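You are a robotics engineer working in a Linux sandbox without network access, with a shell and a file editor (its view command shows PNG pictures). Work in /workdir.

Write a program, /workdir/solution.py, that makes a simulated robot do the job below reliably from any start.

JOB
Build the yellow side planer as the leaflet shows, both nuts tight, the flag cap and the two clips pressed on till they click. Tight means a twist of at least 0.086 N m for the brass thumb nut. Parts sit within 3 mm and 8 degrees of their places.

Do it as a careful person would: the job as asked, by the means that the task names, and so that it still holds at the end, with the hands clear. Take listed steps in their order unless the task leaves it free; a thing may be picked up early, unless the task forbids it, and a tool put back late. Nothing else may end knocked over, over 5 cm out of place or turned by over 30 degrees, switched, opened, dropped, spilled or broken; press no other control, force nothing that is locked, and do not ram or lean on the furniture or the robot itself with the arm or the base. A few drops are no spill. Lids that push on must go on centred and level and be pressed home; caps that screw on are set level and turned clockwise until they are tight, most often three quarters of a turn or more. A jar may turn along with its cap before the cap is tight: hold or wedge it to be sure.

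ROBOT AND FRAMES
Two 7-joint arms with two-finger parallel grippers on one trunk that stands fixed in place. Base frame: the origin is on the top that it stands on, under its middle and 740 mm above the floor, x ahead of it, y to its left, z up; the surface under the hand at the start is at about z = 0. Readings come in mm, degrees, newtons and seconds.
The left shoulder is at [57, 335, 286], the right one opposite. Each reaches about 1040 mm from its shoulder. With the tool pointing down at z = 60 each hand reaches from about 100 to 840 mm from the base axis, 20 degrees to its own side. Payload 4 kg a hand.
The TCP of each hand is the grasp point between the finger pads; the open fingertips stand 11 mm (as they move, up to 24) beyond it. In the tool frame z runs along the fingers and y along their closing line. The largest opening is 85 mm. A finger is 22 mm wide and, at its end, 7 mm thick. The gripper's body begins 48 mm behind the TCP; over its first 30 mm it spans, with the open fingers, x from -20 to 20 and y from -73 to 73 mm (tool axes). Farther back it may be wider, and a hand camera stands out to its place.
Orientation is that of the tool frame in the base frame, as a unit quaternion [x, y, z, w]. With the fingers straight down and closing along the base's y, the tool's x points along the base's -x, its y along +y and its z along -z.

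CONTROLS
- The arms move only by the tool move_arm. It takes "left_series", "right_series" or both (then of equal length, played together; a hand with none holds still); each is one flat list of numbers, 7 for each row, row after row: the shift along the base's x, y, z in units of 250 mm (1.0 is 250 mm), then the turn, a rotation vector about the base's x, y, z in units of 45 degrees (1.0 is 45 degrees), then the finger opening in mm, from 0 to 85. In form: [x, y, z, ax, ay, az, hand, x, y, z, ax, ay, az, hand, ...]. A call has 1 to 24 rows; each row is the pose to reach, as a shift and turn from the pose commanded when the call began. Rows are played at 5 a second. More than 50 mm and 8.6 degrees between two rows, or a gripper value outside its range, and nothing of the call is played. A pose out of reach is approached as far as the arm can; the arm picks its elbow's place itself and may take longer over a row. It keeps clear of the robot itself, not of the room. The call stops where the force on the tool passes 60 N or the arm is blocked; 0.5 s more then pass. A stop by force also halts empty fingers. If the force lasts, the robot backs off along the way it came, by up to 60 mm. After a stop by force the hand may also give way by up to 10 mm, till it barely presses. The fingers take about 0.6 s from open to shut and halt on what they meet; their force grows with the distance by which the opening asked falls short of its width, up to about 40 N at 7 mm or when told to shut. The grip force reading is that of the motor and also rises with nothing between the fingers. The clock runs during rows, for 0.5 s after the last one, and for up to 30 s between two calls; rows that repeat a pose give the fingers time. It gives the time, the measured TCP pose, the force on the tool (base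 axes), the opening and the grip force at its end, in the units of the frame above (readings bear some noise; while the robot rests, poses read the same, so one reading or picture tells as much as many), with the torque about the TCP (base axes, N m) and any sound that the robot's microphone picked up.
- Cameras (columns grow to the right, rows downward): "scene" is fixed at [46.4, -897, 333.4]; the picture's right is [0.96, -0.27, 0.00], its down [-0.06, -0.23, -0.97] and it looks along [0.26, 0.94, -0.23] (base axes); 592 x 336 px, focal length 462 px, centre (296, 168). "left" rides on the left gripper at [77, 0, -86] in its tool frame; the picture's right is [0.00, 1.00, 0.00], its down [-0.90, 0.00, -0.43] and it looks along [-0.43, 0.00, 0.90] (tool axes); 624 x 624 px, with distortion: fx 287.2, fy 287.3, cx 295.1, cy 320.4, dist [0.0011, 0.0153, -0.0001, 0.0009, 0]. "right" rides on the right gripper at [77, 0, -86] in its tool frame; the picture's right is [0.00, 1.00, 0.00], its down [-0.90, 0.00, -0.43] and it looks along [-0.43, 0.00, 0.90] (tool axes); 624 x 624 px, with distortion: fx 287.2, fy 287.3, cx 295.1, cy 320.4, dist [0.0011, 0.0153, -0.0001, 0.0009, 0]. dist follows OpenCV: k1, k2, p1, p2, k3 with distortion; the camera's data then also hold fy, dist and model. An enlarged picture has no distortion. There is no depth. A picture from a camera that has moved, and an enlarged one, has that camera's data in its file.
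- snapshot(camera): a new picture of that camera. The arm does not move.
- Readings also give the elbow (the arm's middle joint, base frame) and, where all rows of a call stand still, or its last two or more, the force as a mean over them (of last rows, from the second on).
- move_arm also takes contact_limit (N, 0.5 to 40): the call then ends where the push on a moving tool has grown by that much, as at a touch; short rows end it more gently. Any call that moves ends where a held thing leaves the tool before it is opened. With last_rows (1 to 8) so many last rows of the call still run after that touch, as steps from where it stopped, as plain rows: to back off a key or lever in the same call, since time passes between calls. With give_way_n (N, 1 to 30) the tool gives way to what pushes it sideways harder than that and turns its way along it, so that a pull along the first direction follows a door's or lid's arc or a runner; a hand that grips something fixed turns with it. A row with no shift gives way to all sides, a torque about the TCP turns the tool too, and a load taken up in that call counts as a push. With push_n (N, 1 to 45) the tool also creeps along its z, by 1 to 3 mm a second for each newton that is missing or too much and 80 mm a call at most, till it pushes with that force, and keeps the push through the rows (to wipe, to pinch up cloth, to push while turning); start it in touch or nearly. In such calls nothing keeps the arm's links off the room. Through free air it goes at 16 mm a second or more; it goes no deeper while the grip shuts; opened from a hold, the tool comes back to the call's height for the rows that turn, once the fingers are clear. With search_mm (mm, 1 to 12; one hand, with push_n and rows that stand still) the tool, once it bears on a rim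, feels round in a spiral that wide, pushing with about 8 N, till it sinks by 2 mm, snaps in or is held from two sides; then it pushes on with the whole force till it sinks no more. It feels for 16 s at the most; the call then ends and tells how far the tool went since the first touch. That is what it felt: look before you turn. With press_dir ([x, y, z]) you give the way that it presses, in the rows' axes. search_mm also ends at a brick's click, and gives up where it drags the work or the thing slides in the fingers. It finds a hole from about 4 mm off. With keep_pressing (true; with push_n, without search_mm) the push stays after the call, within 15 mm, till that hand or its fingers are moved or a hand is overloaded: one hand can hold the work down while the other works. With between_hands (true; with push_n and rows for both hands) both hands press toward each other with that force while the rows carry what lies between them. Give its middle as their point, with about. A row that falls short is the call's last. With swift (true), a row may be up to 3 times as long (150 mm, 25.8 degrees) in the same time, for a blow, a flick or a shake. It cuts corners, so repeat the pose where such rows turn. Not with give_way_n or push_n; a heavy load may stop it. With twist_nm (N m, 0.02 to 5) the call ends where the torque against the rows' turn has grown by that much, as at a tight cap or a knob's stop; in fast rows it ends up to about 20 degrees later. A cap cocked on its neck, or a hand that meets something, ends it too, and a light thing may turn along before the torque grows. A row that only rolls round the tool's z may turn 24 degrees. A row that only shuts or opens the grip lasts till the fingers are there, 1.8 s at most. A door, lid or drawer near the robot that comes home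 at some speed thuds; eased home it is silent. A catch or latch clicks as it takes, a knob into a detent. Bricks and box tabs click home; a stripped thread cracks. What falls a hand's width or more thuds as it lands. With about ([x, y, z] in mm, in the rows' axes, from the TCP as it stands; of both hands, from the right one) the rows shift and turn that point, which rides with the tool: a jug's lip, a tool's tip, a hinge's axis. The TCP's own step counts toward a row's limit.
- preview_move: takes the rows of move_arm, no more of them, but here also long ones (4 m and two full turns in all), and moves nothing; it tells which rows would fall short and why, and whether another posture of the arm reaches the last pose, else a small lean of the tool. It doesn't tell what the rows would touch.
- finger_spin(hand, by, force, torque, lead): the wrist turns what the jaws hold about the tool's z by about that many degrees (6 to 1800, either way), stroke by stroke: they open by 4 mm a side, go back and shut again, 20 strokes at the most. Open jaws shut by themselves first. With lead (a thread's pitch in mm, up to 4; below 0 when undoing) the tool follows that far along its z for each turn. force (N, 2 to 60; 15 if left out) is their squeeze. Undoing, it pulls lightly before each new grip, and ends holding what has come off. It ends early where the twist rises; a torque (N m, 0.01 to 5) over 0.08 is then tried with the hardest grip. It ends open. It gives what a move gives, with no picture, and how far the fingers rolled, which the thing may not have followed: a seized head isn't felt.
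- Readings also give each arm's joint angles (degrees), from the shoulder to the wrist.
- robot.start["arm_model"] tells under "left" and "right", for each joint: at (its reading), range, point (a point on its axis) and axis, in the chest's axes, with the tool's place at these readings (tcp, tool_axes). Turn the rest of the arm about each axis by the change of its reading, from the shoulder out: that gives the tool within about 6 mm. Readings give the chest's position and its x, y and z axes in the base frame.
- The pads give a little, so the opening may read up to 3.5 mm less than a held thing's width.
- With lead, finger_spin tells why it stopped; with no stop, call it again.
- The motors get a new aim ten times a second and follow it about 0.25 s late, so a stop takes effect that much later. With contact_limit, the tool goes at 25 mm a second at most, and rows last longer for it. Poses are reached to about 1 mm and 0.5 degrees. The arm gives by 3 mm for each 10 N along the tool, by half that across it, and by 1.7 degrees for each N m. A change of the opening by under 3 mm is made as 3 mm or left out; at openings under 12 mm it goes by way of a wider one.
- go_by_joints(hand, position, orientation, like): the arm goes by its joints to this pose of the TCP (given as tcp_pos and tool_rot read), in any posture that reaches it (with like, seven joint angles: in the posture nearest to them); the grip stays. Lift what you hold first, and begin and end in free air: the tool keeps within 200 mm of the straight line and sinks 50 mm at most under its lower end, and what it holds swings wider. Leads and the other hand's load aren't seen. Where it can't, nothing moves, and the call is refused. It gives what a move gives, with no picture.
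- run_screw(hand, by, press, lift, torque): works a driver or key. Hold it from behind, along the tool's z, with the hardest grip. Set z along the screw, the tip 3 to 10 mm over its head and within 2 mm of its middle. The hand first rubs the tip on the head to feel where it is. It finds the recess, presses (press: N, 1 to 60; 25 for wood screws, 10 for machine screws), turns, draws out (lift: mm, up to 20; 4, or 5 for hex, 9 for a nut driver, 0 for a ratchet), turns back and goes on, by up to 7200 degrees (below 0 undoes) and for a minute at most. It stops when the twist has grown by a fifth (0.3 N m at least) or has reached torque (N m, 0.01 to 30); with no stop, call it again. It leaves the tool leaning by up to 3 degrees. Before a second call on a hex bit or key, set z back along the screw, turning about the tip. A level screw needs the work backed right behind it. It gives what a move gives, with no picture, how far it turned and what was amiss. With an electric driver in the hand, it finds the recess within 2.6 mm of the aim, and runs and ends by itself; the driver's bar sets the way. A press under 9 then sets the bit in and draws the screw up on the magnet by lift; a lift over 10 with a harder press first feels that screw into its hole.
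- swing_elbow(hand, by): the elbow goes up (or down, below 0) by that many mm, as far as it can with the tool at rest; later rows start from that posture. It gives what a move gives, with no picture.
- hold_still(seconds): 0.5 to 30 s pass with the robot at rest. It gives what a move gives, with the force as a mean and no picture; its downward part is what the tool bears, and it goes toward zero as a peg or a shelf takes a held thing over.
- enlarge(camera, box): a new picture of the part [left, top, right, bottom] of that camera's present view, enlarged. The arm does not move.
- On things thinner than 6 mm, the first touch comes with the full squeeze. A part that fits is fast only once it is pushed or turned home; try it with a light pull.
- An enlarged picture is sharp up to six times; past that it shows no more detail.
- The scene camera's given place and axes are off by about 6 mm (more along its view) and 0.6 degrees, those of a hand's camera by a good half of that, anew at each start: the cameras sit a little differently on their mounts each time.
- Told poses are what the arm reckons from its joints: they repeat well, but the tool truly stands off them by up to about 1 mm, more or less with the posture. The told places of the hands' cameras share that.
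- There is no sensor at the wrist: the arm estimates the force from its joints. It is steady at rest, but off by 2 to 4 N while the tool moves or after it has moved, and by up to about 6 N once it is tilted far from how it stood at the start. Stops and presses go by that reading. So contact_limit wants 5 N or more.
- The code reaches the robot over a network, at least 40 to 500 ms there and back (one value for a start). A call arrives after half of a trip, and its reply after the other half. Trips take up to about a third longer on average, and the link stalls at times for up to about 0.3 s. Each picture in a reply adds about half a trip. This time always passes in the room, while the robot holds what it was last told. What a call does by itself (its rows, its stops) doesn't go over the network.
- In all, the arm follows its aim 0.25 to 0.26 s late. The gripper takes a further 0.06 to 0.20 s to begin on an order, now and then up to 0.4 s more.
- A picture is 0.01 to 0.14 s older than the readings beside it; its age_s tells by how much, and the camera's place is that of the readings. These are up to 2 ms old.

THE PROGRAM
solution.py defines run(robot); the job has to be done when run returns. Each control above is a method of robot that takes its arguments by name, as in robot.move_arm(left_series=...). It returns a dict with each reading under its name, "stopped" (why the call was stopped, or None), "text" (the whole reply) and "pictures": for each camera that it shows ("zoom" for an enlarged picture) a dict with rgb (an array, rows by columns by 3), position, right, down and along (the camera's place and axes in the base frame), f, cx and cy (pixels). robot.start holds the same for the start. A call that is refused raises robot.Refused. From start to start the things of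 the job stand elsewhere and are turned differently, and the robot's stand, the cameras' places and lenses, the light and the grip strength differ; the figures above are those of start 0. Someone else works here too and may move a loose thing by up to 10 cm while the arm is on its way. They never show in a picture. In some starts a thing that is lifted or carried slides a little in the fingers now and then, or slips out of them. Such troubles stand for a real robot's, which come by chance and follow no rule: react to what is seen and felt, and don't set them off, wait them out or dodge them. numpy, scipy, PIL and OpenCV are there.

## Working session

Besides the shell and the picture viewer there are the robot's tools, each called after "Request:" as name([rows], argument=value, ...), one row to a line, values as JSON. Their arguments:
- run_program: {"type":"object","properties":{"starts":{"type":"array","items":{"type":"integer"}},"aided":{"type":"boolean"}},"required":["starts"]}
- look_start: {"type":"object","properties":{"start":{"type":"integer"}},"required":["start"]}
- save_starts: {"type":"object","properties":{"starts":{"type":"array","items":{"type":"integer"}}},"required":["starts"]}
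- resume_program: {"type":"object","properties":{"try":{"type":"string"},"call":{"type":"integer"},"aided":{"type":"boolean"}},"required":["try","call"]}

Start 0 reads:
time: 0.0
left_tcp_pos: [469.7, 272.4, 333.8]
left_tool_rot: [0.002, 1.0, 0.001, 0.0]
left_ft_force: [0.0, 0.0, 0.0]
left_moment: [0.0, -0.01, -0.01]
left_grip_width: 85.2
left_finger_force: 0.1
left_joint angles: [-30.7, 23.2, -57.8, 83.5, 19.7, 84.0, 153.2]
left_elbow: [193.9, 419.0, 675.2]
right_tcp_pos: [424.8, -176.5, 323.3]
right_tool_rot: [0.0, 1.0, 0.001, 0.001]
right_ft_force: [0.0, 0.0, 0.0]
right_moment: [0.0, 0.0, 0.0]
right_grip_width: 85.2
right_finger_force: 0.1
right_joint angles: [-11.7, 17.1, -46.0, 88.8, 12.4, 79.2, 144.7]
right_elbow: [176.0, -361.1, 688.9]
chest position: [0.1, -0.1, 285.7]
chest axes: [[1.0, 0.0004, 0.0], [-0.0004, 1.0, 0.0], [0.0, 0.0, 1.0]]
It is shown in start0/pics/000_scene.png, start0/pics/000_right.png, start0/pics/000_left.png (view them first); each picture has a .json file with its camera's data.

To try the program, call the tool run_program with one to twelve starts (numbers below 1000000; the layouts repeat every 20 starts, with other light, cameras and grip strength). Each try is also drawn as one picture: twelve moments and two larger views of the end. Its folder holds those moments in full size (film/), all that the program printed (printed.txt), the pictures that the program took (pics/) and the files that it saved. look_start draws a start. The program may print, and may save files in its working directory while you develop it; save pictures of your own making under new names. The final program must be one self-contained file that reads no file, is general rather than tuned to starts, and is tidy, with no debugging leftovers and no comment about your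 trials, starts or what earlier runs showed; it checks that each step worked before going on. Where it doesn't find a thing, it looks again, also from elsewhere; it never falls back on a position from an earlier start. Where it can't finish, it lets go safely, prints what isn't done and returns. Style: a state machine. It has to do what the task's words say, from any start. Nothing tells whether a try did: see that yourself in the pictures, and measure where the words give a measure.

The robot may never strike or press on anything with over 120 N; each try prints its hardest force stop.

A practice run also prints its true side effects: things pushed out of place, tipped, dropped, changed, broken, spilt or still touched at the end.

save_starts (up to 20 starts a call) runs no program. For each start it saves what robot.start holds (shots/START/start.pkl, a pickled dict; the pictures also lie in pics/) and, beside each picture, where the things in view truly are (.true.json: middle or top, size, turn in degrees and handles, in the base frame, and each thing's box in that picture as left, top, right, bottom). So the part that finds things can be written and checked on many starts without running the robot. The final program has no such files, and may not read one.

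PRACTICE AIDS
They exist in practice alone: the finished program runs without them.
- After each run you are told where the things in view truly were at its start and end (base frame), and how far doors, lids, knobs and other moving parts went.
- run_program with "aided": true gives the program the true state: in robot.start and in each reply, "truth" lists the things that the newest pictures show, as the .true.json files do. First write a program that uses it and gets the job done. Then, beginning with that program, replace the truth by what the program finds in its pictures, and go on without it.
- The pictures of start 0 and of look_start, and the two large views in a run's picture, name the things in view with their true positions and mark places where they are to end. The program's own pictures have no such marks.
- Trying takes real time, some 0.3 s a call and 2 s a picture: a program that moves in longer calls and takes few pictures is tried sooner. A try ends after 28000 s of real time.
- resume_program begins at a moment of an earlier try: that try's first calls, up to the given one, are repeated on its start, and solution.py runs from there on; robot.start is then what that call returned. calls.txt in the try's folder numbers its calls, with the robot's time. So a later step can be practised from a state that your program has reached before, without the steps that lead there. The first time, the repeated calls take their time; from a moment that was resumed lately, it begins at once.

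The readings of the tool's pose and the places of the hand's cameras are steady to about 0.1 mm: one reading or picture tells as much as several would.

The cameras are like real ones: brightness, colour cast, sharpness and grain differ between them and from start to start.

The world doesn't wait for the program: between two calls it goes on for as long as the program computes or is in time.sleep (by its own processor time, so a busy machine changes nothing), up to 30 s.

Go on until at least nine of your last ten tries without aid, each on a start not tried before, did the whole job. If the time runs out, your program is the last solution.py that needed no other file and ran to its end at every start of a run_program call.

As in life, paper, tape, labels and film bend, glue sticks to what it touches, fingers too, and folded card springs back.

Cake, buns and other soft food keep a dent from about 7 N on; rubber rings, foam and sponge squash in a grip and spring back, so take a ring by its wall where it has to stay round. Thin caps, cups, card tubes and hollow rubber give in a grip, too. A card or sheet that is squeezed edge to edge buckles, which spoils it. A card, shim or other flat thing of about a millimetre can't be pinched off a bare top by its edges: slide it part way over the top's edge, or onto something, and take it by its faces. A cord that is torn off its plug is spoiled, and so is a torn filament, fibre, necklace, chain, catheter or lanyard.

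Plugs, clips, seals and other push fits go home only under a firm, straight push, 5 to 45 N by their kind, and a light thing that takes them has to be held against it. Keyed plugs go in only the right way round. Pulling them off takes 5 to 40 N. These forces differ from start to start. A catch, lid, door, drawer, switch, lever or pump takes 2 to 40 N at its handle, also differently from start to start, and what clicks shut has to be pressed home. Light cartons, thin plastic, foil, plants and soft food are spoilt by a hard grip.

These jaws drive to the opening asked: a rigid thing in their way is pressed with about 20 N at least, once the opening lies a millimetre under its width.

```bash
cd /workdir; ls -laR . | head -50; nproc; free -g; python3 -c "import numpy, scipy, cv2, PIL; print(numpy.__version__, scipy.__version__, cv2.__version__, PIL.__version__)"; python3 --version; pip list 2>/dev/null
```

```text
.:
total 16
drwxr-xr-x  4 agent agent 4096 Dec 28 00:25 .
drwxr-xr-x 22 root  root  4096 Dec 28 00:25 ..
drwxr-xr-x  2 agent agent 4096 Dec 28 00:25 pics
drwxr-xr-x  3 agent agent 4096 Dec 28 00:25 start0

./pics:
total 8
drwxr-xr-x 2 agent agent 4096 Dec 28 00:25 .
drwxr-xr-x 4 agent agent 4096 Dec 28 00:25 ..

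./start0:
total 12
drwxr-xr-x 3 agent agent 4096 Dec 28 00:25 .
drwxr-xr-x 4 agent agent 4096 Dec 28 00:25 ..
drwxr-xr-x 2 agent agent 4096 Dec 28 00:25 pics

./start0/pics:
total 1372
drwxr-xr-x 2 agent agent   4096 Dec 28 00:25 .
drwxr-xr-x 3 agent agent   4096 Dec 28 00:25 ..
-rw-r--r-- 1 agent agent    270 Jan  1  1970 000_left.json
-rw-r--r-- 1 agent agent 467428 Jan  1  1970 000_left.png
-rw-r--r-- 1 agent agent    271 Jan  1  1970 000_right.json
-rw-r--r-- 1 agent agent 599250 Jan  1  1970 000_right.png
-rw-r--r-- 1 agent agent    194 Jan  1  1970 000_scene.json
-rw-r--r-- 1 agent agent 309009 Jan  1  1970 000_scene.png
2
               total        used        free      shared  buff/cache   available
Mem:               3           0           3           0           0           3
Swap:              0           0           0
2.3.5 1.16.1 4.12.0 12.3.0
Python 3.13.15
```

View /workdir/start0/pics/000_scene.png

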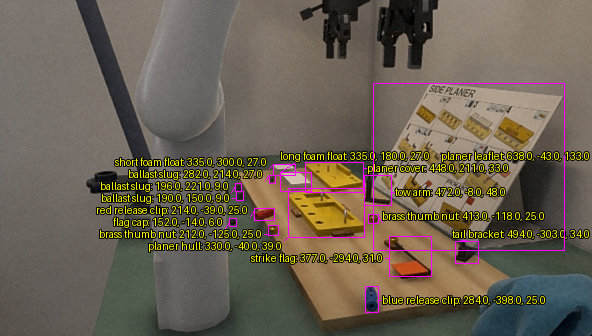

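View /workdir/start0/pics/000_right.png

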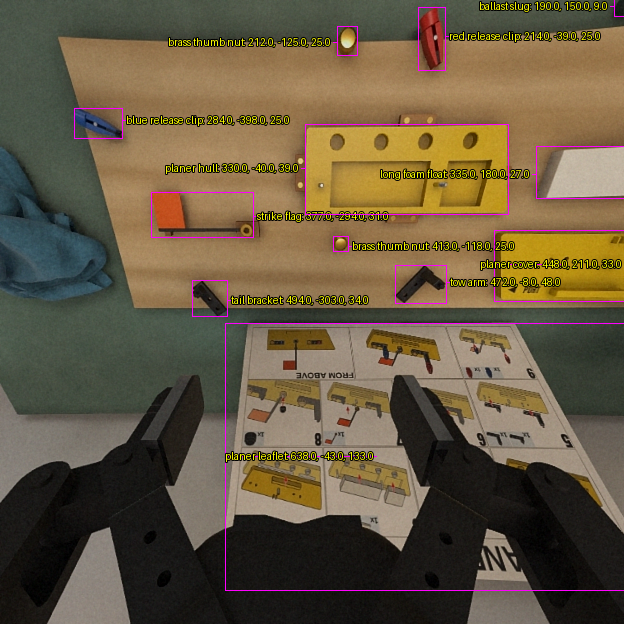

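View /workdir/start0/pics/000_left.png

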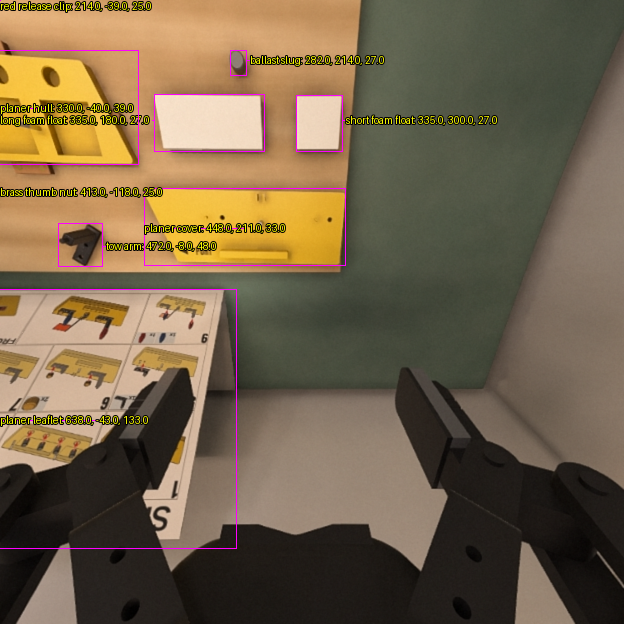

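Request:
save_starts(starts=[0,1,2,3,4,5,6,7,8,9,10,11,12,13,14,15,16,17,18,19])

```text
shots/0: start.pkl, pics/000_scene.true.json, pics/000_right.true.json, pics/000_left.true.json
shots/1: start.pkl, pics/000_scene.true.json, pics/000_right.true.json, pics/000_left.true.json
shots/2: start.pkl, pics/000_scene.true.json, pics/000_right.true.json, pics/000_left.true.json
shots/3: start.pkl, pics/000_scene.true.json, pics/000_right.true.json, pics/000_left.true.json
shots/4: start.pkl, pics/000_scene.true.json, pics/000_right.true.json, pics/000_left.true.json
shots/5: start.pkl, pics/000_scene.true.json, pics/000_right.true.json, pics/000_left.true.json
shots/6: start.pkl, pics/000_scene.true.json, pics/000_right.true.json, pics/000_left.true.json
shots/7: start.pkl, pics/000_scene.true.json, pics/000_right.true.json, pics/000_left.true.json
shots/8: start.pkl, pics/000_scene.true.json, pics/000_right.true.json, pics/000_left.true.json
shots/9: start.pkl, pics/000_scene.true.json, pics/000_right.true.json, pics/000_left.true.json
shots/10: start.pkl, pics/000_scene.true.json, pics/000_right.true.json, pics/000_left.true.json
shots/11: start.pkl, pics/000_scene.true.json, pics/000_right.true.json, pics/000_left.true.json
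shots/12: start.pkl, pics/000_scene.true.json, pics/000_right.true.json, pics/000_left.true.json
shots/13: start.pkl, pics/000_scene.true.json, pics/000_right.true.json, pics/000_left.true.json
shots/14: start.pkl, pics/000_scene.true.json, pics/000_right.true.json, pics/000_left.true.json
shots/15: start.pkl, pics/000_scene.true.json, pics/000_right.true.json, pics/000_left.true.json
shots/16: start.pkl, pics/000_scene.true.json, pics/000_right.true.json, pics/000_left.true.json
shots/17: start.pkl, pics/000_scene.true.json, pics/000_right.true.json, pics/000_left.true.json
shots/18: start.pkl, pics/000_scene.true.json, pics/000_right.true.json, pics/000_left.true.json
shots/19: start.pkl, pics/000_scene.true.json, pics/000_right.true.json, pics/000_left.true.json
```

```bash
cd /workdir; cat start0/pics/*.json; ls -R shots | head -40
```

```text
{"position": [393.5, 273.5, 419.3], "right": [0.0025, 1.0, 0.0016], "down": [0.9029, -0.0029, 0.4298], "along": [0.4298, 0.0004, -0.9029], "f": 287.2, "cx": 295.1, "cy": 320.4, "fy": 287.3, "dist": [0.0011, 0.0153, -0.0001, 0.0009, 0], "model": "radial", "age_s": 0.025}{"position": [349.1, -176.7, 410.7], "right": [-0.0017, 1.0, 0.0008], "down": [0.9017, 0.0012, 0.4324], "along": [0.4324, 0.0015, -0.9017], "f": 287.2, "cx": 295.1, "cy": 320.4, "fy": 287.3, "dist": [0.0011, 0.0153, -0.0001, 0.0009, 0], "model": "radial", "age_s": 0.029}{"position": [46.4, -897.0, 333.4], "right": [0.9631, -0.2692, 0.0], "down": [-0.063, -0.2253, -0.9723], "along": [0.2617, 0.9364, -0.2339], "f": 461.6, "cx": 296.0, "cy": 168.0, "age_s": 0.061}shots:
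0
1
10
11
12
13
14
15
16
17
18
19
2
3
4
5
6
7
8
9

shots/0:
pics
start.pkl

shots/0/pics:
000_left.json
000_left.png
000_left.true.json
000_right.json
000_right.png
000_right.true.json
000_scene.json
000_scene.png
000_scene.true.json

shots/1:
pics
start.pkl
```

```bash
cd /workdir; cat shots/0/pics/000_scene.true.json; echo; python3 -c "
import pickle
s=pickle.load(open('shots/0/start.pkl','rb'))
for k,v in s.items():
    if k=='pictures':
        for c,p in v.items(): print(c,{a:(b if a!='rgb' else b.shape) for a,b in p.items()})
    else: print(k,v)
"
```

```text
{"time_s": 0.0, "things": [{"name": "ballast slug", "centre": [190.0, 150.0, 9.0], "size": [15.0, 15.0, 18.0], "yaw": -174.0, "tilt": 0, "foot_top_z": [0.0, 18.0], "box": [236, 191, 243, 200]}, {"name": "ballast slug", "centre": [196.0, 221.0, 9.0], "size": [15.0, 15.0, 18.0], "yaw": 10.0, "tilt": 0, "foot_top_z": [0.0, 18.0], "box": [235, 183, 241, 191]}, {"name": "ballast slug", "centre": [282.0, 214.0, 27.0], "size": [15.0, 15.0, 18.0], "yaw": 62.0, "tilt": 0, "foot_top_z": [18.0, 36.0], "box": [269, 175, 275, 183]}, {"name": "short foam float", "centre": [335.0, 300.0, 27.0], "size": [49.0, 49.0, 18.0], "yaw": -90.0, "tilt": 0, "foot_top_z": [18.0, 36.0], "box": [273, 164, 295, 175]}, {"name": "long foam float", "centre": [335.0, 180.0, 27.0], "size": [114.0, 49.0, 18.0], "yaw": -90.0, "tilt": 0, "foot_top_z": [18.0, 36.0], "box": [280, 172, 311, 191]}, {"name": "planer cover", "centre": [448.0, 211.0, 33.0], "size": [250.0, 90.0, 31.0], "yaw": 89.0, "tilt": 0, "foot_top_z": [18.0, 49.0], "box": [305, 162, 363, 192]}, {"name": "tow arm", "centre": [472.0, -8.0, 48.0], "size": [57.0, 18.0, 59.0], "yaw": -37.0, "tilt": 0, "foot_top_z": [18.0, 77.0], "box": [364, 175, 391, 205]}, {"name": "tail bracket", "centre":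 [494.0, -303.0, 34.0], "size": [55.0, 18.0, 31.0], "yaw": 35.0, "tilt": 0, "foot_top_z": [18.0, 49.0], "box": [455, 241, 478, 263]}, {"name": "strike flag", "centre": [377.0, -294.0, 31.0], "size": [53.0, 123.0, 9.0], "yaw": -180.0, "tilt": 0, "foot_top_z": [26.0, 35.0], "box": [389, 236, 431, 276]}, {"name": "red release clip", "centre": [214.0, -39.0, 25.0], "size": [16.0, 15.0, 42.0], "yaw": 115.0, "tilt": 90, "foot_top_z": [17.0, 33.0], "box": [254, 208, 274, 220]}, {"name": "blue release clip", "centre": [284.0, -398.0, 25.0], "size": [16.0, 15.0, 42.0], "yaw": 159.0, "tilt": 91, "foot_top_z": [17.0, 33.0], "box": [365, 286, 378, 312]}, {"name": "brass thumb nut", "centre": [413.0, -118.0, 25.0], "size": [18.0, 17.0, 13.0], "yaw": -86.0, "tilt": 0, "foot_top_z": [18.0, 31.0], "box": [368, 214, 378, 223]}, {"name": "brass thumb nut", "centre": [212.0, -125.0, 25.0], "size": [18.0, 17.0, 13.0], "yaw": 117.0, "tilt": 0, "foot_top_z": [18.0, 31.0], "box": [268, 225, 278, 235]}, {"name": "flag cap", "centre": [152.0, -14.0, 6.0], "size": [14.0, 13.0, 12.0], "yaw": 167.0, "tilt": 0, "foot_top_z": [0.0, 12.0], "box": [229, 218, 236, 226]}, {"name": "planer hull", "centre": [330.0, -40.0, 39.0], "size": [250.0, 90.0, 42.0], "yaw": -90.0, "tilt": 0, "foot_top_z": [18.0, 60.0], "box": [288, 188, 364, 237]}, {"name": "planer leaflet", "centre": [638.0, -43.0, 133.0], "size": [420.0, 193.0, 265.0], "yaw": -90.0, "tilt": 0, "foot_top_z": [0.0, 265.0], "box": [373, 83, 564, 250]}]}
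stopped None
text time: 0.0
left_tcp_pos: [469.7, 272.4, 333.8]
left_tool_rot: [0.002, 1.0, 0.001, 0.0]
left_ft_force: [0.0, 0.0, 0.0]
left_moment: [0.0, -0.01, -0.01]
left_grip_width: 85.2
left_finger_force: 0.1
left_joint angles: [-30.7, 23.2, -57.8, 83.5, 19.7, 84.0, 153.2]
left_elbow: [193.9, 419.0, 675.2]
right_tcp_pos: [424.8, -176.5, 323.3]
right_tool_rot: [0.0, 1.0, 0.001, 0.001]
right_ft_force: [0.0, 0.0, 0.0]
right_moment: [0.0, 0.0, 0.0]
right_grip_width: 85.2
right_finger_force: 0.1
right_joint angles: [-11.7, 17.1, -46.0, 88.8, 12.4, 79.2, 144.7]
right_elbow: [176.0, -361.1, 688.9]
chest position: [0.1, -0.1, 285.7]
chest axes: [[1.0, 0.0004, 0.0], [-0.0004, 1.0, 0.0], [0.0, 0.0, 1.0]]
time 0.0
left_tcp_pos [469.7, 272.4, 333.8]
left_tool_rot [0.002, 1.0, 0.001, 0.0]
left_ft_force [0.0, 0.0, 0.0]
left_moment [0.0, -0.01, -0.01]
left_grip_width 85.2
left_finger_force 0.1
left_joint angles [-30.7, 23.2, -57.8, 83.5, 19.7, 84.0, 153.2]
left_elbow [193.9, 419.0, 675.2]
right_tcp_pos [424.8, -176.5, 323.3]
right_tool_rot [0.0, 1.0, 0.001, 0.001]
right_ft_force [0.0, 0.0, 0.0]
right_moment [0.0, 0.0, 0.0]
right_grip_width 85.2
right_finger_force 0.1
right_joint angles [-11.7, 17.1, -46.0, 88.8, 12.4, 79.2, 144.7]
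right_elbow [176.0, -361.1, 688.9]
chest position [0.1, -0.1, 285.7]
chest axes [[1.0, 0.0004, 0.0], [-0.0004, 1.0, 0.0], [0.0, 0.0, 1.0]]
scene {'position': array([  46.4, -897. ,  333.4]), 'right': array([ 0.9631, -0.2692,  0.    ]), 'down': array([-0.063 , -0.2253, -0.9723]), 'along': array([ 0.2617,  0.9364, -0.2339]), 'f': 461.6, 'cx': 296.0, 'cy': 168.0, 'age_s': 0.061, 'rgb': (336, 592, 3)}
right {'position': array([ 349.1, -176.7,  410.7]), 'right': array([-1.7e-03,  1.0e+00,  8.0e-04]), 'down': array([0.9017, 0.0012, 0.4324]), 'along': array([ 0.4324,  0.0015, -0.9017]), 'f': 287.2, 'cx': 295.1, 'cy': 320.4, 'fy': 287.3, 'dist': array([ 0.0011,  0.0153, -0.0001,  0.0009,  0.    ]), 'model': 'radial', 'age_s': 0.029, 'rgb': (624, 624, 3)}
left {'position': array([393.5, 273.5, 419.3]), 'right': array([0.0025, 1.    , 0.0016]), 'down': array([ 0.9029, -0.0029,  0.4298]), 'along': array([ 4.298e-01,  4.000e-04, -9.029e-01]), 'f': 287.2, 'cx': 295.1, 'cy': 320.4, 'fy': 287.3, 'dist': array([ 0.0011,  0.0153, -0.0001,  0.0009,  0.    ]), 'model': 'radial', 'age_s': 0.025, 'rgb': (624, 624, 3)}
arm_model {'left': {'at': [-30.69, 23.25, -57.8, 83.54, 19.75, 84.02, 153.18], 'range': [[-175.0, 175.0], [-126.0, 126.0], [-175.0, 175.0], [2.0, 145.0], [-175.0, 175.0], [-117.0, 117.0], [-175.0, 175.0]], 'point': [[60.0, 330.0, -128.3], [57.3, 334.6, 0.0], [125.4, 382.5, 193.3], [194.3, 419.4, 388.8], [376.4, 319.7, 368.9], [470.1, 271.7, 357.7], [470.0, 272.0, 190.2]], 'axis': [[0.0, 0.0, -1.0], [-0.5104, 0.8599, 0.0], [0.3394, 0.2015, 0.9188], [0.3966, 0.8551, -0.334], [0.8857, -0.4521, -0.1057], [0.4548, 0.8906, 0.0021], [-0.0004, 0.0025, -1.0]], 'slides': [False, False, False, False, False, False, False], 'tcp': [469.9, 272.3, 48.2], 'tool_axes': [[-1.0, 0.0041, 0.0004],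 [0.0042, 1.0, 0.0025], [-0.0004, 0.0025, -1.0]]}, 'right': {'at': [-11.7, 17.12, -45.99, 88.76, 12.44, 79.23, 144.68], 'range': [[-175.0, 175.0], [-126.0, 126.0], [-175.0, 175.0], [2.0, 145.0], [-175.0, 175.0], [-117.0, 117.0], [-175.0, 175.0]], 'point': [[60.0, -330.0, -128.3], [58.9, -335.3, 0.0], [118.3, -354.1, 201.1], [175.5, -361.4, 403.5], [339.3, -237.7, 366.5], [424.2, -177.4, 347.1], [424.5, -176.9, 179.6]], 'axis': [[0.0, 0.0, 1.0], [0.2027, 0.9792, 0.0], [-0.2883, 0.0597, -0.9557], [-0.5323, 0.8197, 0.2117], [-0.8021, -0.5683, 0.1838], [-0.5781, 0.816, 0.0], [-0.0025, -0.0018, 1.0]], 'slides': [False, False, False, False, False, False, False], 'tcp': [424.8, -176.7, 37.6], 'tool_axes': [[-1.0, 0.0, -0.0025], [0.0, 1.0, 0.0018], [0.0025, 0.0018, -1.0]]}}
```

```bash
cd /workdir; mkdir -p v; python3 -c "
import cv2,numpy as np
for j in range(2):
  ims=[]
  for i in range(j*10,j*10+10):
    a=cv2.imread(f'shots/{i}/pics/000_right.png')[:400];b=cv2.imread(f'shots/{i}/pics/000_left.png')[:400]
    c=np.hstack([a,b]);c=cv2.resize(c,None,fx=.7,fy=.7,interpolation=cv2.INTER_AREA);cv2.putText(c,str(i),(5,25),0,1,(0,0,255),2);ims.append(c)
  cv2.imwrite(f'v/all{j}.png',np.vstack([np.hstack(ims[k:k+2]) for k in range(0,10,2)]))
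"
```

```text
(no output)
```

View /workdir/v/all0.png

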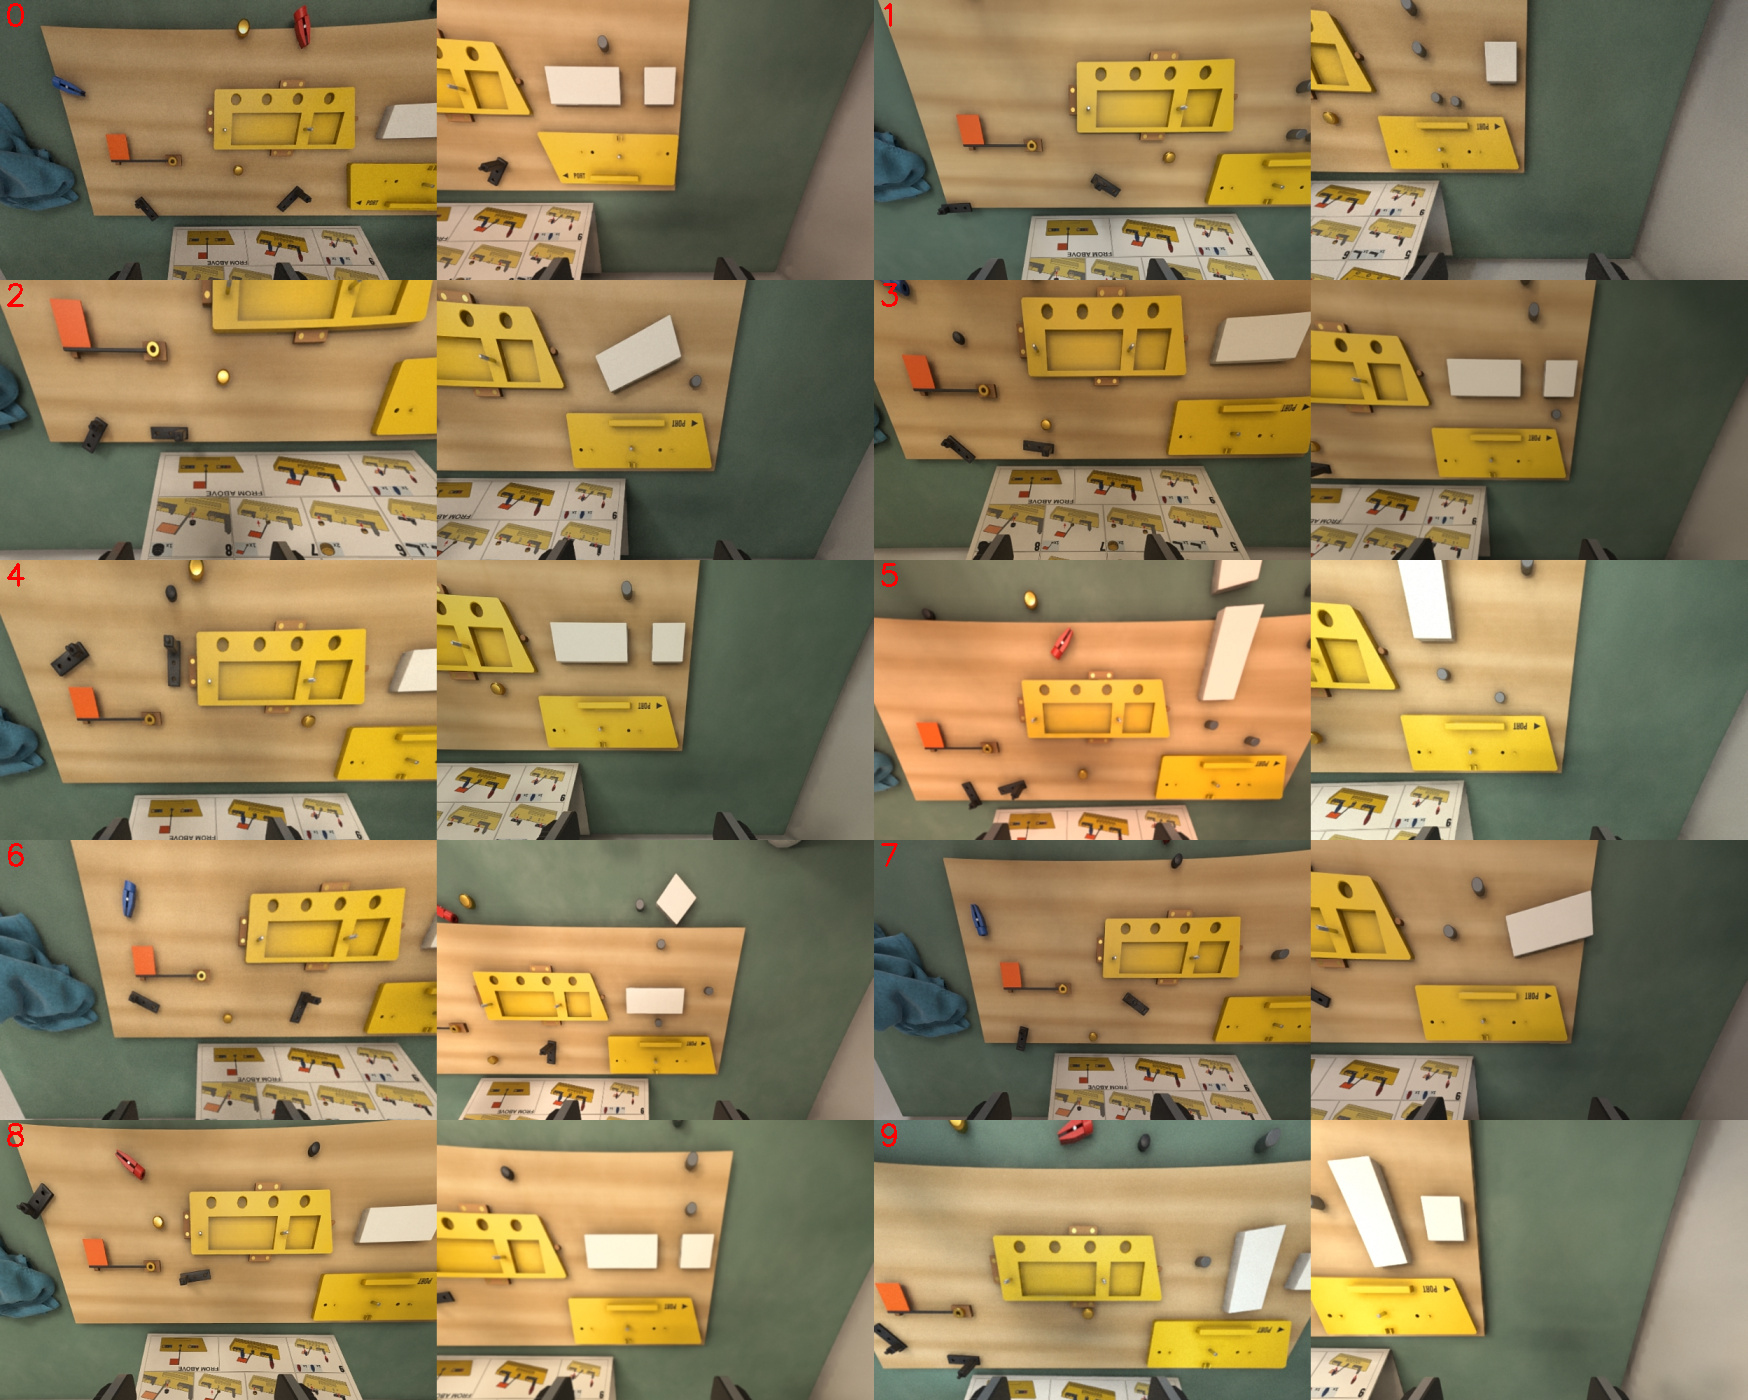

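View /workdir/v/all1.png

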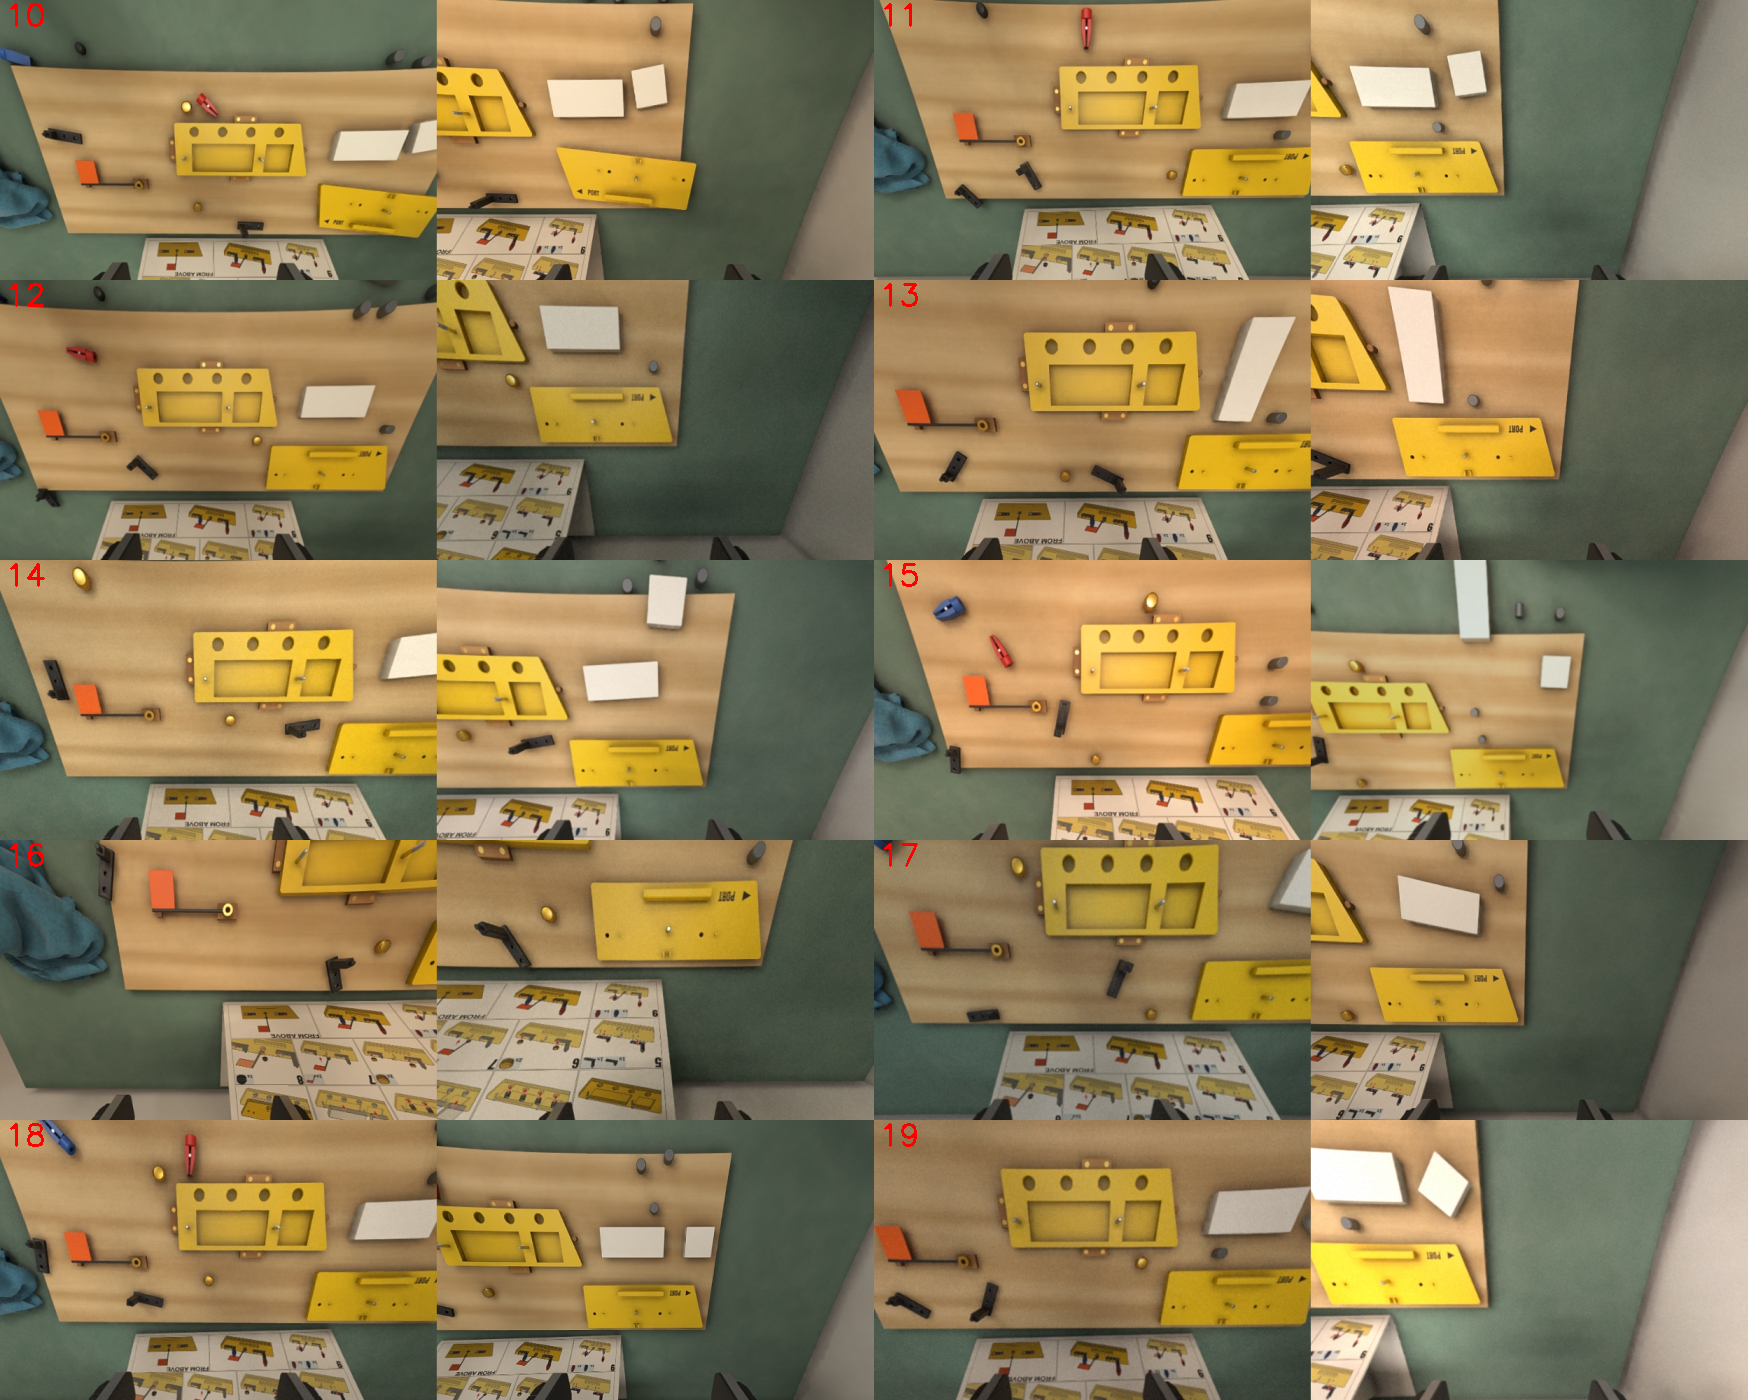

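```bash
cd /workdir; python3 -c "
import json,pickle
for i in range(20):
    T={}
    for c in ['scene','left','right']:
        for t in json.load(open(f'shots/{i}/pics/000_{c}.true.json'))['things']:
            T[(t['name'],tuple(t['centre']))]=t
    s=pickle.load(open(f'shots/{i}/start.pkl','rb'))
    print('---',i,s['left_tcp_pos'],s['right_tcp_pos'],s['pictures']['scene']['position'])
    print('; '.join(f\"{k[0]} {[int(x) for x in t['centre']]} {int(t['yaw'])}/{t['tilt']}\" for k,t in sorted(T.items())))
"
```

```text
--- 0 [469.7, 272.4, 333.8] [424.8, -176.5, 323.3] [  46.4 -897.   333.4]
ballast slug [190, 150, 9] -174/0; ballast slug [196, 221, 9] 10/0; ballast slug [282, 214, 27] 62/0; blue release clip [284, -398, 25] 159/91; brass thumb nut [212, -125, 25] 117/0; brass thumb nut [413, -118, 25] -86/0; flag cap [152, -14, 6] 167/0; long foam float [335, 180, 27] -90/0; planer cover [448, 211, 33] 89/0; planer hull [330, -40, 39] -90/0; planer leaflet [638, -43, 133] -90/0; red release clip [214, -39, 25] 115/90; short foam float [335, 300, 27] -90/0; strike flag [377, -294, 31] -180/0; tail bracket [494, -303, 34] 35/0; tow arm [472, -8, 48] -37/0
--- 1 [501.4, 376.3, 344.7] [446.2, -112.2, 302.8] [  24.8  108.1 1046.5]
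ballast slug [272, 219, 27] -54/0; ballast slug [319, 222, 27] -146/0; ballast slug [382, 238, 27] 179/0; ballast slug [387, 270, 27] 113/0; blue release clip [167, -292, 7] -87/91; brass thumb nut [195, -57, 7] -10/0; brass thumb nut [415, 44, 25] 72/0; flag cap [200, -132, 6] -107/0; long foam float [167, 275, 9] -108/0; planer cover [455, 255, 33] -90/0; planer leaflet [627, 0, 133] -89/0; red release clip [198, -248, 18] -97/125; short foam float [335, 350, 27] -90/0; strike flag [376, -244, 31] -180/0; tail bracket [509, -350, 34] 93/0; tow arm [465, -63, 48] 58/0
--- 2 [432.4, 156.3, 300.6] [494.9, -225.6, 260.3] [-102.4  -30.6 1058.1]
ballast slug [117, 209, 9] 3/0; ballast slug [121, 242, 9] 23/0; ballast slug [135, 206, 9] -176/0; ballast slug [316, 235, 27] 55/0; blue release clip [176, -424, 25] -132/91; brass thumb nut [112, -255, 7] 137/0; brass thumb nut [374, -200, 25] 14/0; flag cap [179, -239, 24] 109/0; long foam float [286, 148, 27] 113/0; planer cover [405, 155, 33] -90/0; planer leaflet [575, -90, 133] -90/0; red release clip [134, -161, 7] -106/91; short foam float [129, 122, 9] -163/0; strike flag [327, -344, 31] -180/0; tail bracket [450, -396, 34] -37/0; tow arm [446, -279, 48] -91/0
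--- 3 [400.7, 225.5, 327.5] [451.6, -84.3, 315.0] [ -43.7  -44.1 1046. ]
ballast slug [125, 147, 9] 52/0; ballast slug [167, 241, 27] 103/0; ballast slug [204, 254, 27] 26/0; ballast slug [336, 299, 27] -156/0; blue release clip [221, -340, 25] -23/91; brass thumb nut [204, -145, 25] 1/0; brass thumb nut [397, -144, 25] -143/0; flag cap [277, -267, 24] 136/0; long foam float [285, 180, 27] -90/0; planer cover [405, 205, 33] -90/0; planer leaflet [574, -44, 133] -90/0; red release clip [149, -71, 18] -95/126; short foam float [285, 300, 27] -90/0; strike flag [326, -294, 31] -180/0; tail bracket [441, -310, 34] 43/0; tow arm [436, -162, 48] -98/0
--- 4 [474.3, 265.5, 317.2] [432.0, -157.9, 267.8] [ 56.8 486.9 879.7]
ballast slug [152, 217, 9] -84/0; ballast slug [168, 150, 9] -2/0; ballast slug [273, 238, 27] 59/0; blue release clip [193, -380, 16] -117/116; brass thumb nut [224, -164, 25] -176/0; brass thumb nut [400, 11, 25] -171/0; flag cap [245, -196, 24] -54/0; long foam float [335, 180, 27] -90/0; planer cover [455, 205, 33] -90/0; planer hull [330, -40, 39] -90/0; planer leaflet [638, -84, 133] -90/0; red release clip [178, -275, 7] 137/91; short foam float [335, 300, 27] -90/0; strike flag [377, -294, 31] -180/0; tail bracket [315, -346, 34] -60/0; tow arm [321, -199, 48] -4/0
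--- 5 [449.2, 306.5, 275.2] [375.4, -21.5, 303.1] [ 135.  -813.4  426.6]
ballast slug [180, 300, 9] -161/0; ballast slug [242, 319, 27] 128/0; ballast slug [355, 204, 27] -2/0; ballast slug [384, 283, 27] 97/0; blue release clip [150, -337, 7] 162/91; brass thumb nut [183, -94, 7] -51/0; brass thumb nut [448, -18, 25] 57/0; flag cap [201, -247, 6] -35/0; long foam float [258, 198, 27] -179/0; planer cover [455, 255, 33] -90/0; planer hull [330, 10, 39] -90/0; red release clip [237, -49, 25] -130/91; short foam float [151, 186, 9] 10/0; strike flag [377, -244, 31] -180/0; tail bracket [494, -246, 34] -165/0; tow arm [479, -161, 48] -73/0
--- 6 [360.5, 110.0, 359.5] [465.0, -281.9, 322.9] [ 108.6  -95.  1029.1]
ballast slug [177, 100, 9] -95/0; ballast slug [237, 138, 27] -166/0; ballast slug [316, 236, 27] -167/0; ballast slug [380, 139, 27] 95/0; blue release clip [291, -399, 25] 73/91; brass thumb nut [177, -200, 7] 90/0; brass thumb nut [470, -241, 25] 72/0; flag cap [151, -316, 6] -149/0; long foam float [335, 130, 27] -90/0; planer cover [455, 155, 33] -90/0; planer leaflet [625, -90, 133] -90/0; red release clip [193, -249, 8] -117/92; short foam float [171, 163, 9] 51/0; strike flag [377, -344, 31] -180/0; tail bracket [441, -397, 34] 62/0; tow arm [452, -104, 48] -13/0
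--- 7 [458.9, 290.8, 282.6] [433.6, -153.8, 354.3] [  61.1 -856.7  341.3]
ballast slug [166, 181, 9] -9/0; ballast slug [218, 271, 27] -70/0; ballast slug [291, 239, 27] -79/0; ballast slug [340, 195, 27] 29/0; blue release clip [288, -330, 25] -81/91; brass thumb nut [173, 87, 7] 119/0; brass thumb nut [492, -129, 25] -7/0; flag cap [214, -10, 24] -63/0; long foam float [333, 335, 27] 103/0; planer cover [455, 255, 33] -90/0; planer leaflet [636, -7, 133] -90/0; red release clip [168, -31, 7] 112/91; short foam float [172, 343, 9] -144/0; strike flag [376, -244, 31] -180/0; tail bracket [499, -284, 34] -17/0; tow arm [425, -44, 48] 56/0
--- 8 [407.7, 214.1, 301.2] [438.9, -138.1, 338.0] [  27.6  -23.1 1056. ]
ballast slug [152, 202, 9] 142/0; ballast slug [173, 262, 9] -23/0; ballast slug [223, 281, 27] 178/0; ballast slug [277, 286, 27] -90/0; blue release clip [160, -380, 8] 131/92; brass thumb nut [173, -204, 7] -178/0; brass thumb nut [325, -220, 25] -90/0; flag cap [236, 22, 24] -148/0; long foam float [335, 180, 27] -90/0; planer cover [455, 205, 33] -90/0; planer leaflet [637, -63, 133] -91/0; red release clip [251, -254, 25] -35/91; short foam float [335, 300, 27] -90/0; strike flag [377, -294, 31] -180/0; tail bracket [298, -414, 34] 129/0; tow arm [414, -159, 48] 98/0
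--- 9 [442.5, 445.3, 263.0] [376.1, 5.4, 259.9] [   2.8  181.2 1092.5]
ballast slug [188, 233, 9] -23/0; ballast slug [319, 186, 27] -43/0; blue release clip [221, -319, 25] -115/92; brass thumb nut [166, -141, 7] 169/0; brass thumb nut [398, 19, 25] -5/0; flag cap [183, 86, 6] 111/0; long foam float [335, 259, 27] -172/0; planer cover [455, 255, 33] -90/0; planer hull [330, 10, 39] -90/0; planer leaflet [634, -5, 133] -91/0; planer project board [360, 10, 14] -90/0; red release clip [173, -1, 7] 19/91; short foam float [335, 350, 27] -90/0; strike flag [377, -244, 31] -180/0; tail bracket [445, -328, 34] -146/0; tow arm [489, -211, 48] -94/0
--- 10 [436.0, 324.8, 325.1] [371.4, -60.6, 340.8] [ -8.5 483.3 915.2]
ballast slug [193, 242, 9] 179/0; ballast slug [201, 286, 9] 171/0; ballast slug [201, 349, 9] -37/0; ballast slug [236, 338, 27] -180/0; blue release clip [199, -363, 8] -102/92; brass thumb nut [261, -93, 25] -96/0; brass thumb nut [443, -76, 25] -27/0; flag cap [182, -262, 6] 73/0; long foam float [321, 233, 27] -90/0; planer cover [450, 287, 33] 84/0; planer hull [330, 10, 39] -90/0; red release clip [259, -56, 25] 140/91; short foam float [306, 331, 27] 9/0; strike flag [376, -244, 31] -180/0; tail bracket [309, -314, 34] 81/0; tow arm [487, 41, 48] 88/0
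--- 11 [468.8, 416.2, 319.0] [452.3, -82.9, 340.3] [ -79.2  -82.9 1064.3]
ballast slug [174, 313, 9] 39/0; ballast slug [198, 252, 9] 57/0; ballast slug [263, 285, 27] 69/0; ballast slug [388, 284, 27] 21/0; blue release clip [186, -329, 7] -139/91; brass thumb nut [173, -197, 7] 65/0; brass thumb nut [459, 103, 25] 156/0; flag cap [220, -226, 24] -122/0; long foam float [335, 230, 27] -90/0; planer cover [455, 255, 33] -90/0; planer leaflet [630, 4, 133] -89/0; red release clip [240, -72, 25] 90/91; short foam float [318, 342, 27] -173/0; strike flag [376, -244, 31] -180/0; tail bracket [504, -315, 34] 39/0; tow arm [461, -181, 48] 26/0
--- 12 [469.7, 271.7, 338.1] [373.3, -45.0, 339.6] [  22.9   70.4 1107.4]
ballast slug [144, 291, 9] 24/0; ballast slug [165, 184, 27] 173/0; ballast slug [166, 219, 27] -123/0; ballast slug [331, 290, 27] 162/0; blue release clip [142, -378, 7] 150/91; brass thumb nut [104, -171, 7] -139/0; brass thumb nut [351, 51, 25] -148/0; flag cap [138, -215, 6] 50/0; long foam float [285, 180, 27] -90/0; planer cover [405, 205, 33] -90/0; planer leaflet [586, -60, 133] -90/0; red release clip [216, -253, 25] -10/91; short foam float [104, 212, 9] -16/0; strike flag [326, -294, 31] -180/0; tail bracket [486, -406, 25] 1/22; tow arm [407, -176, 48] 43/0
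--- 13 [474.9, 264.8, 272.0] [448.9, -97.9, 273.3] [  16.   -35.5 1015. ]
ballast slug [153, 143, 9] -141/0; ballast slug [188, 189, 9] -147/0; ballast slug [259, 229, 27] 150/0; ballast slug [387, 203, 27] 172/0; blue release clip [185, -378, 7] 162/91; brass thumb nut [158, -188, 7] 75/0; brass thumb nut [478, -118, 25] -56/0; flag cap [235, -4, 24] 174/0; long foam float [333, 140, 27] -3/0; planer cover [455, 205, 33] -90/0; planer leaflet [624, -70, 133] -90/0; red release clip [171, -245, 7] -64/91; short foam float [235, 294, 27] 88/0; strike flag [377, -294, 31] -180/0; tail bracket [463, -307, 34] 141/0; tow arm [479, -44, 48] -116/0
--- 14 [410.0, 208.1, 296.2] [436.1, -146.6, 285.6] [  68.8 -141.9 1046.4]
ballast slug [164, 233, 9] 23/0; ballast slug [192, 292, 9] 140/0; ballast slug [201, 190, 9] 79/0; blue release clip [184, -371, 7] 96/91; brass thumb nut [231, -307, 25] -27/0; brass thumb nut [404, -107, 25] 91/0; long foam float [318, 178, 27] 93/0; planer cover [455, 205, 33] -90/0; planer hull [330, -40, 39] -90/0; planer leaflet [628, -53, 133] -90/0; planer project board [360, -40, 14] -90/0; red release clip [187, -208, 8] -108/92; short foam float [223, 243, 27] 86/0; strike flag [376, -294, 31] -180/0; tail bracket [345, -382, 34] -177/0; tow arm [416, 19, 48] 99/0
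--- 15 [370.5, 273.2, 355.6] [444.7, -116.3, 313.9] [   3.2 -846.1  499.5]
ballast slug [176, 277, 7] 89/90; ballast slug [182, 345, 9] 175/0; ballast slug [336, 189, 27] -43/0; ballast slug [389, 199, 27] 11/0; blue release clip [269, -303, 25] 23/91; brass thumb nut [259, -17, 25] -84/0; brass thumb nut [491, -87, 25] -112/0; flag cap [177, -78, 7] -85/90; long foam float [164, 202, 19] -180/10; planer cover [455, 255, 33] -90/0; planer leaflet [629, 43, 133] -90/0; red release clip [316, -238, 25] -62/91; short foam float [269, 341, 27] 178/0; strike flag [377, -244, 31] -180/0; tail bracket [493, -359, 34] -13/0; tow arm [414, -148, 48] 166/0
--- 16 [540.9, 49.5, 292.5] [499.6, -372.6, 319.1] [-325.2 -838.9  322.3]Traceback (most recent call last):
  File "<string>", line 10, in <module>
    print('; '.join(f"{k[0]} {[int(x) for x in t['centre']]} {int(t['yaw'])}/{t['tilt']}" for k,t in sorted(T.items())))
          ~~~~~~~~~^^^^^^^^^^^^^^^^^^^^^^^^^^^^^^^^^^^^^^^^^^^^^^^^^^^^^^^^^^^^^^^^^^^^^^^^^^^^^^^^^^^^^^^^^^^^^^^^^^^^
  File "<string>", line 10, in <genexpr>
    print('; '.join(f"{k[0]} {[int(x) for x in t['centre']]} {int(t['yaw'])}/{t['tilt']}" for k,t in sorted(T.items())))
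                                                                  ~^^^^^^^
KeyError: 'yaw'
```

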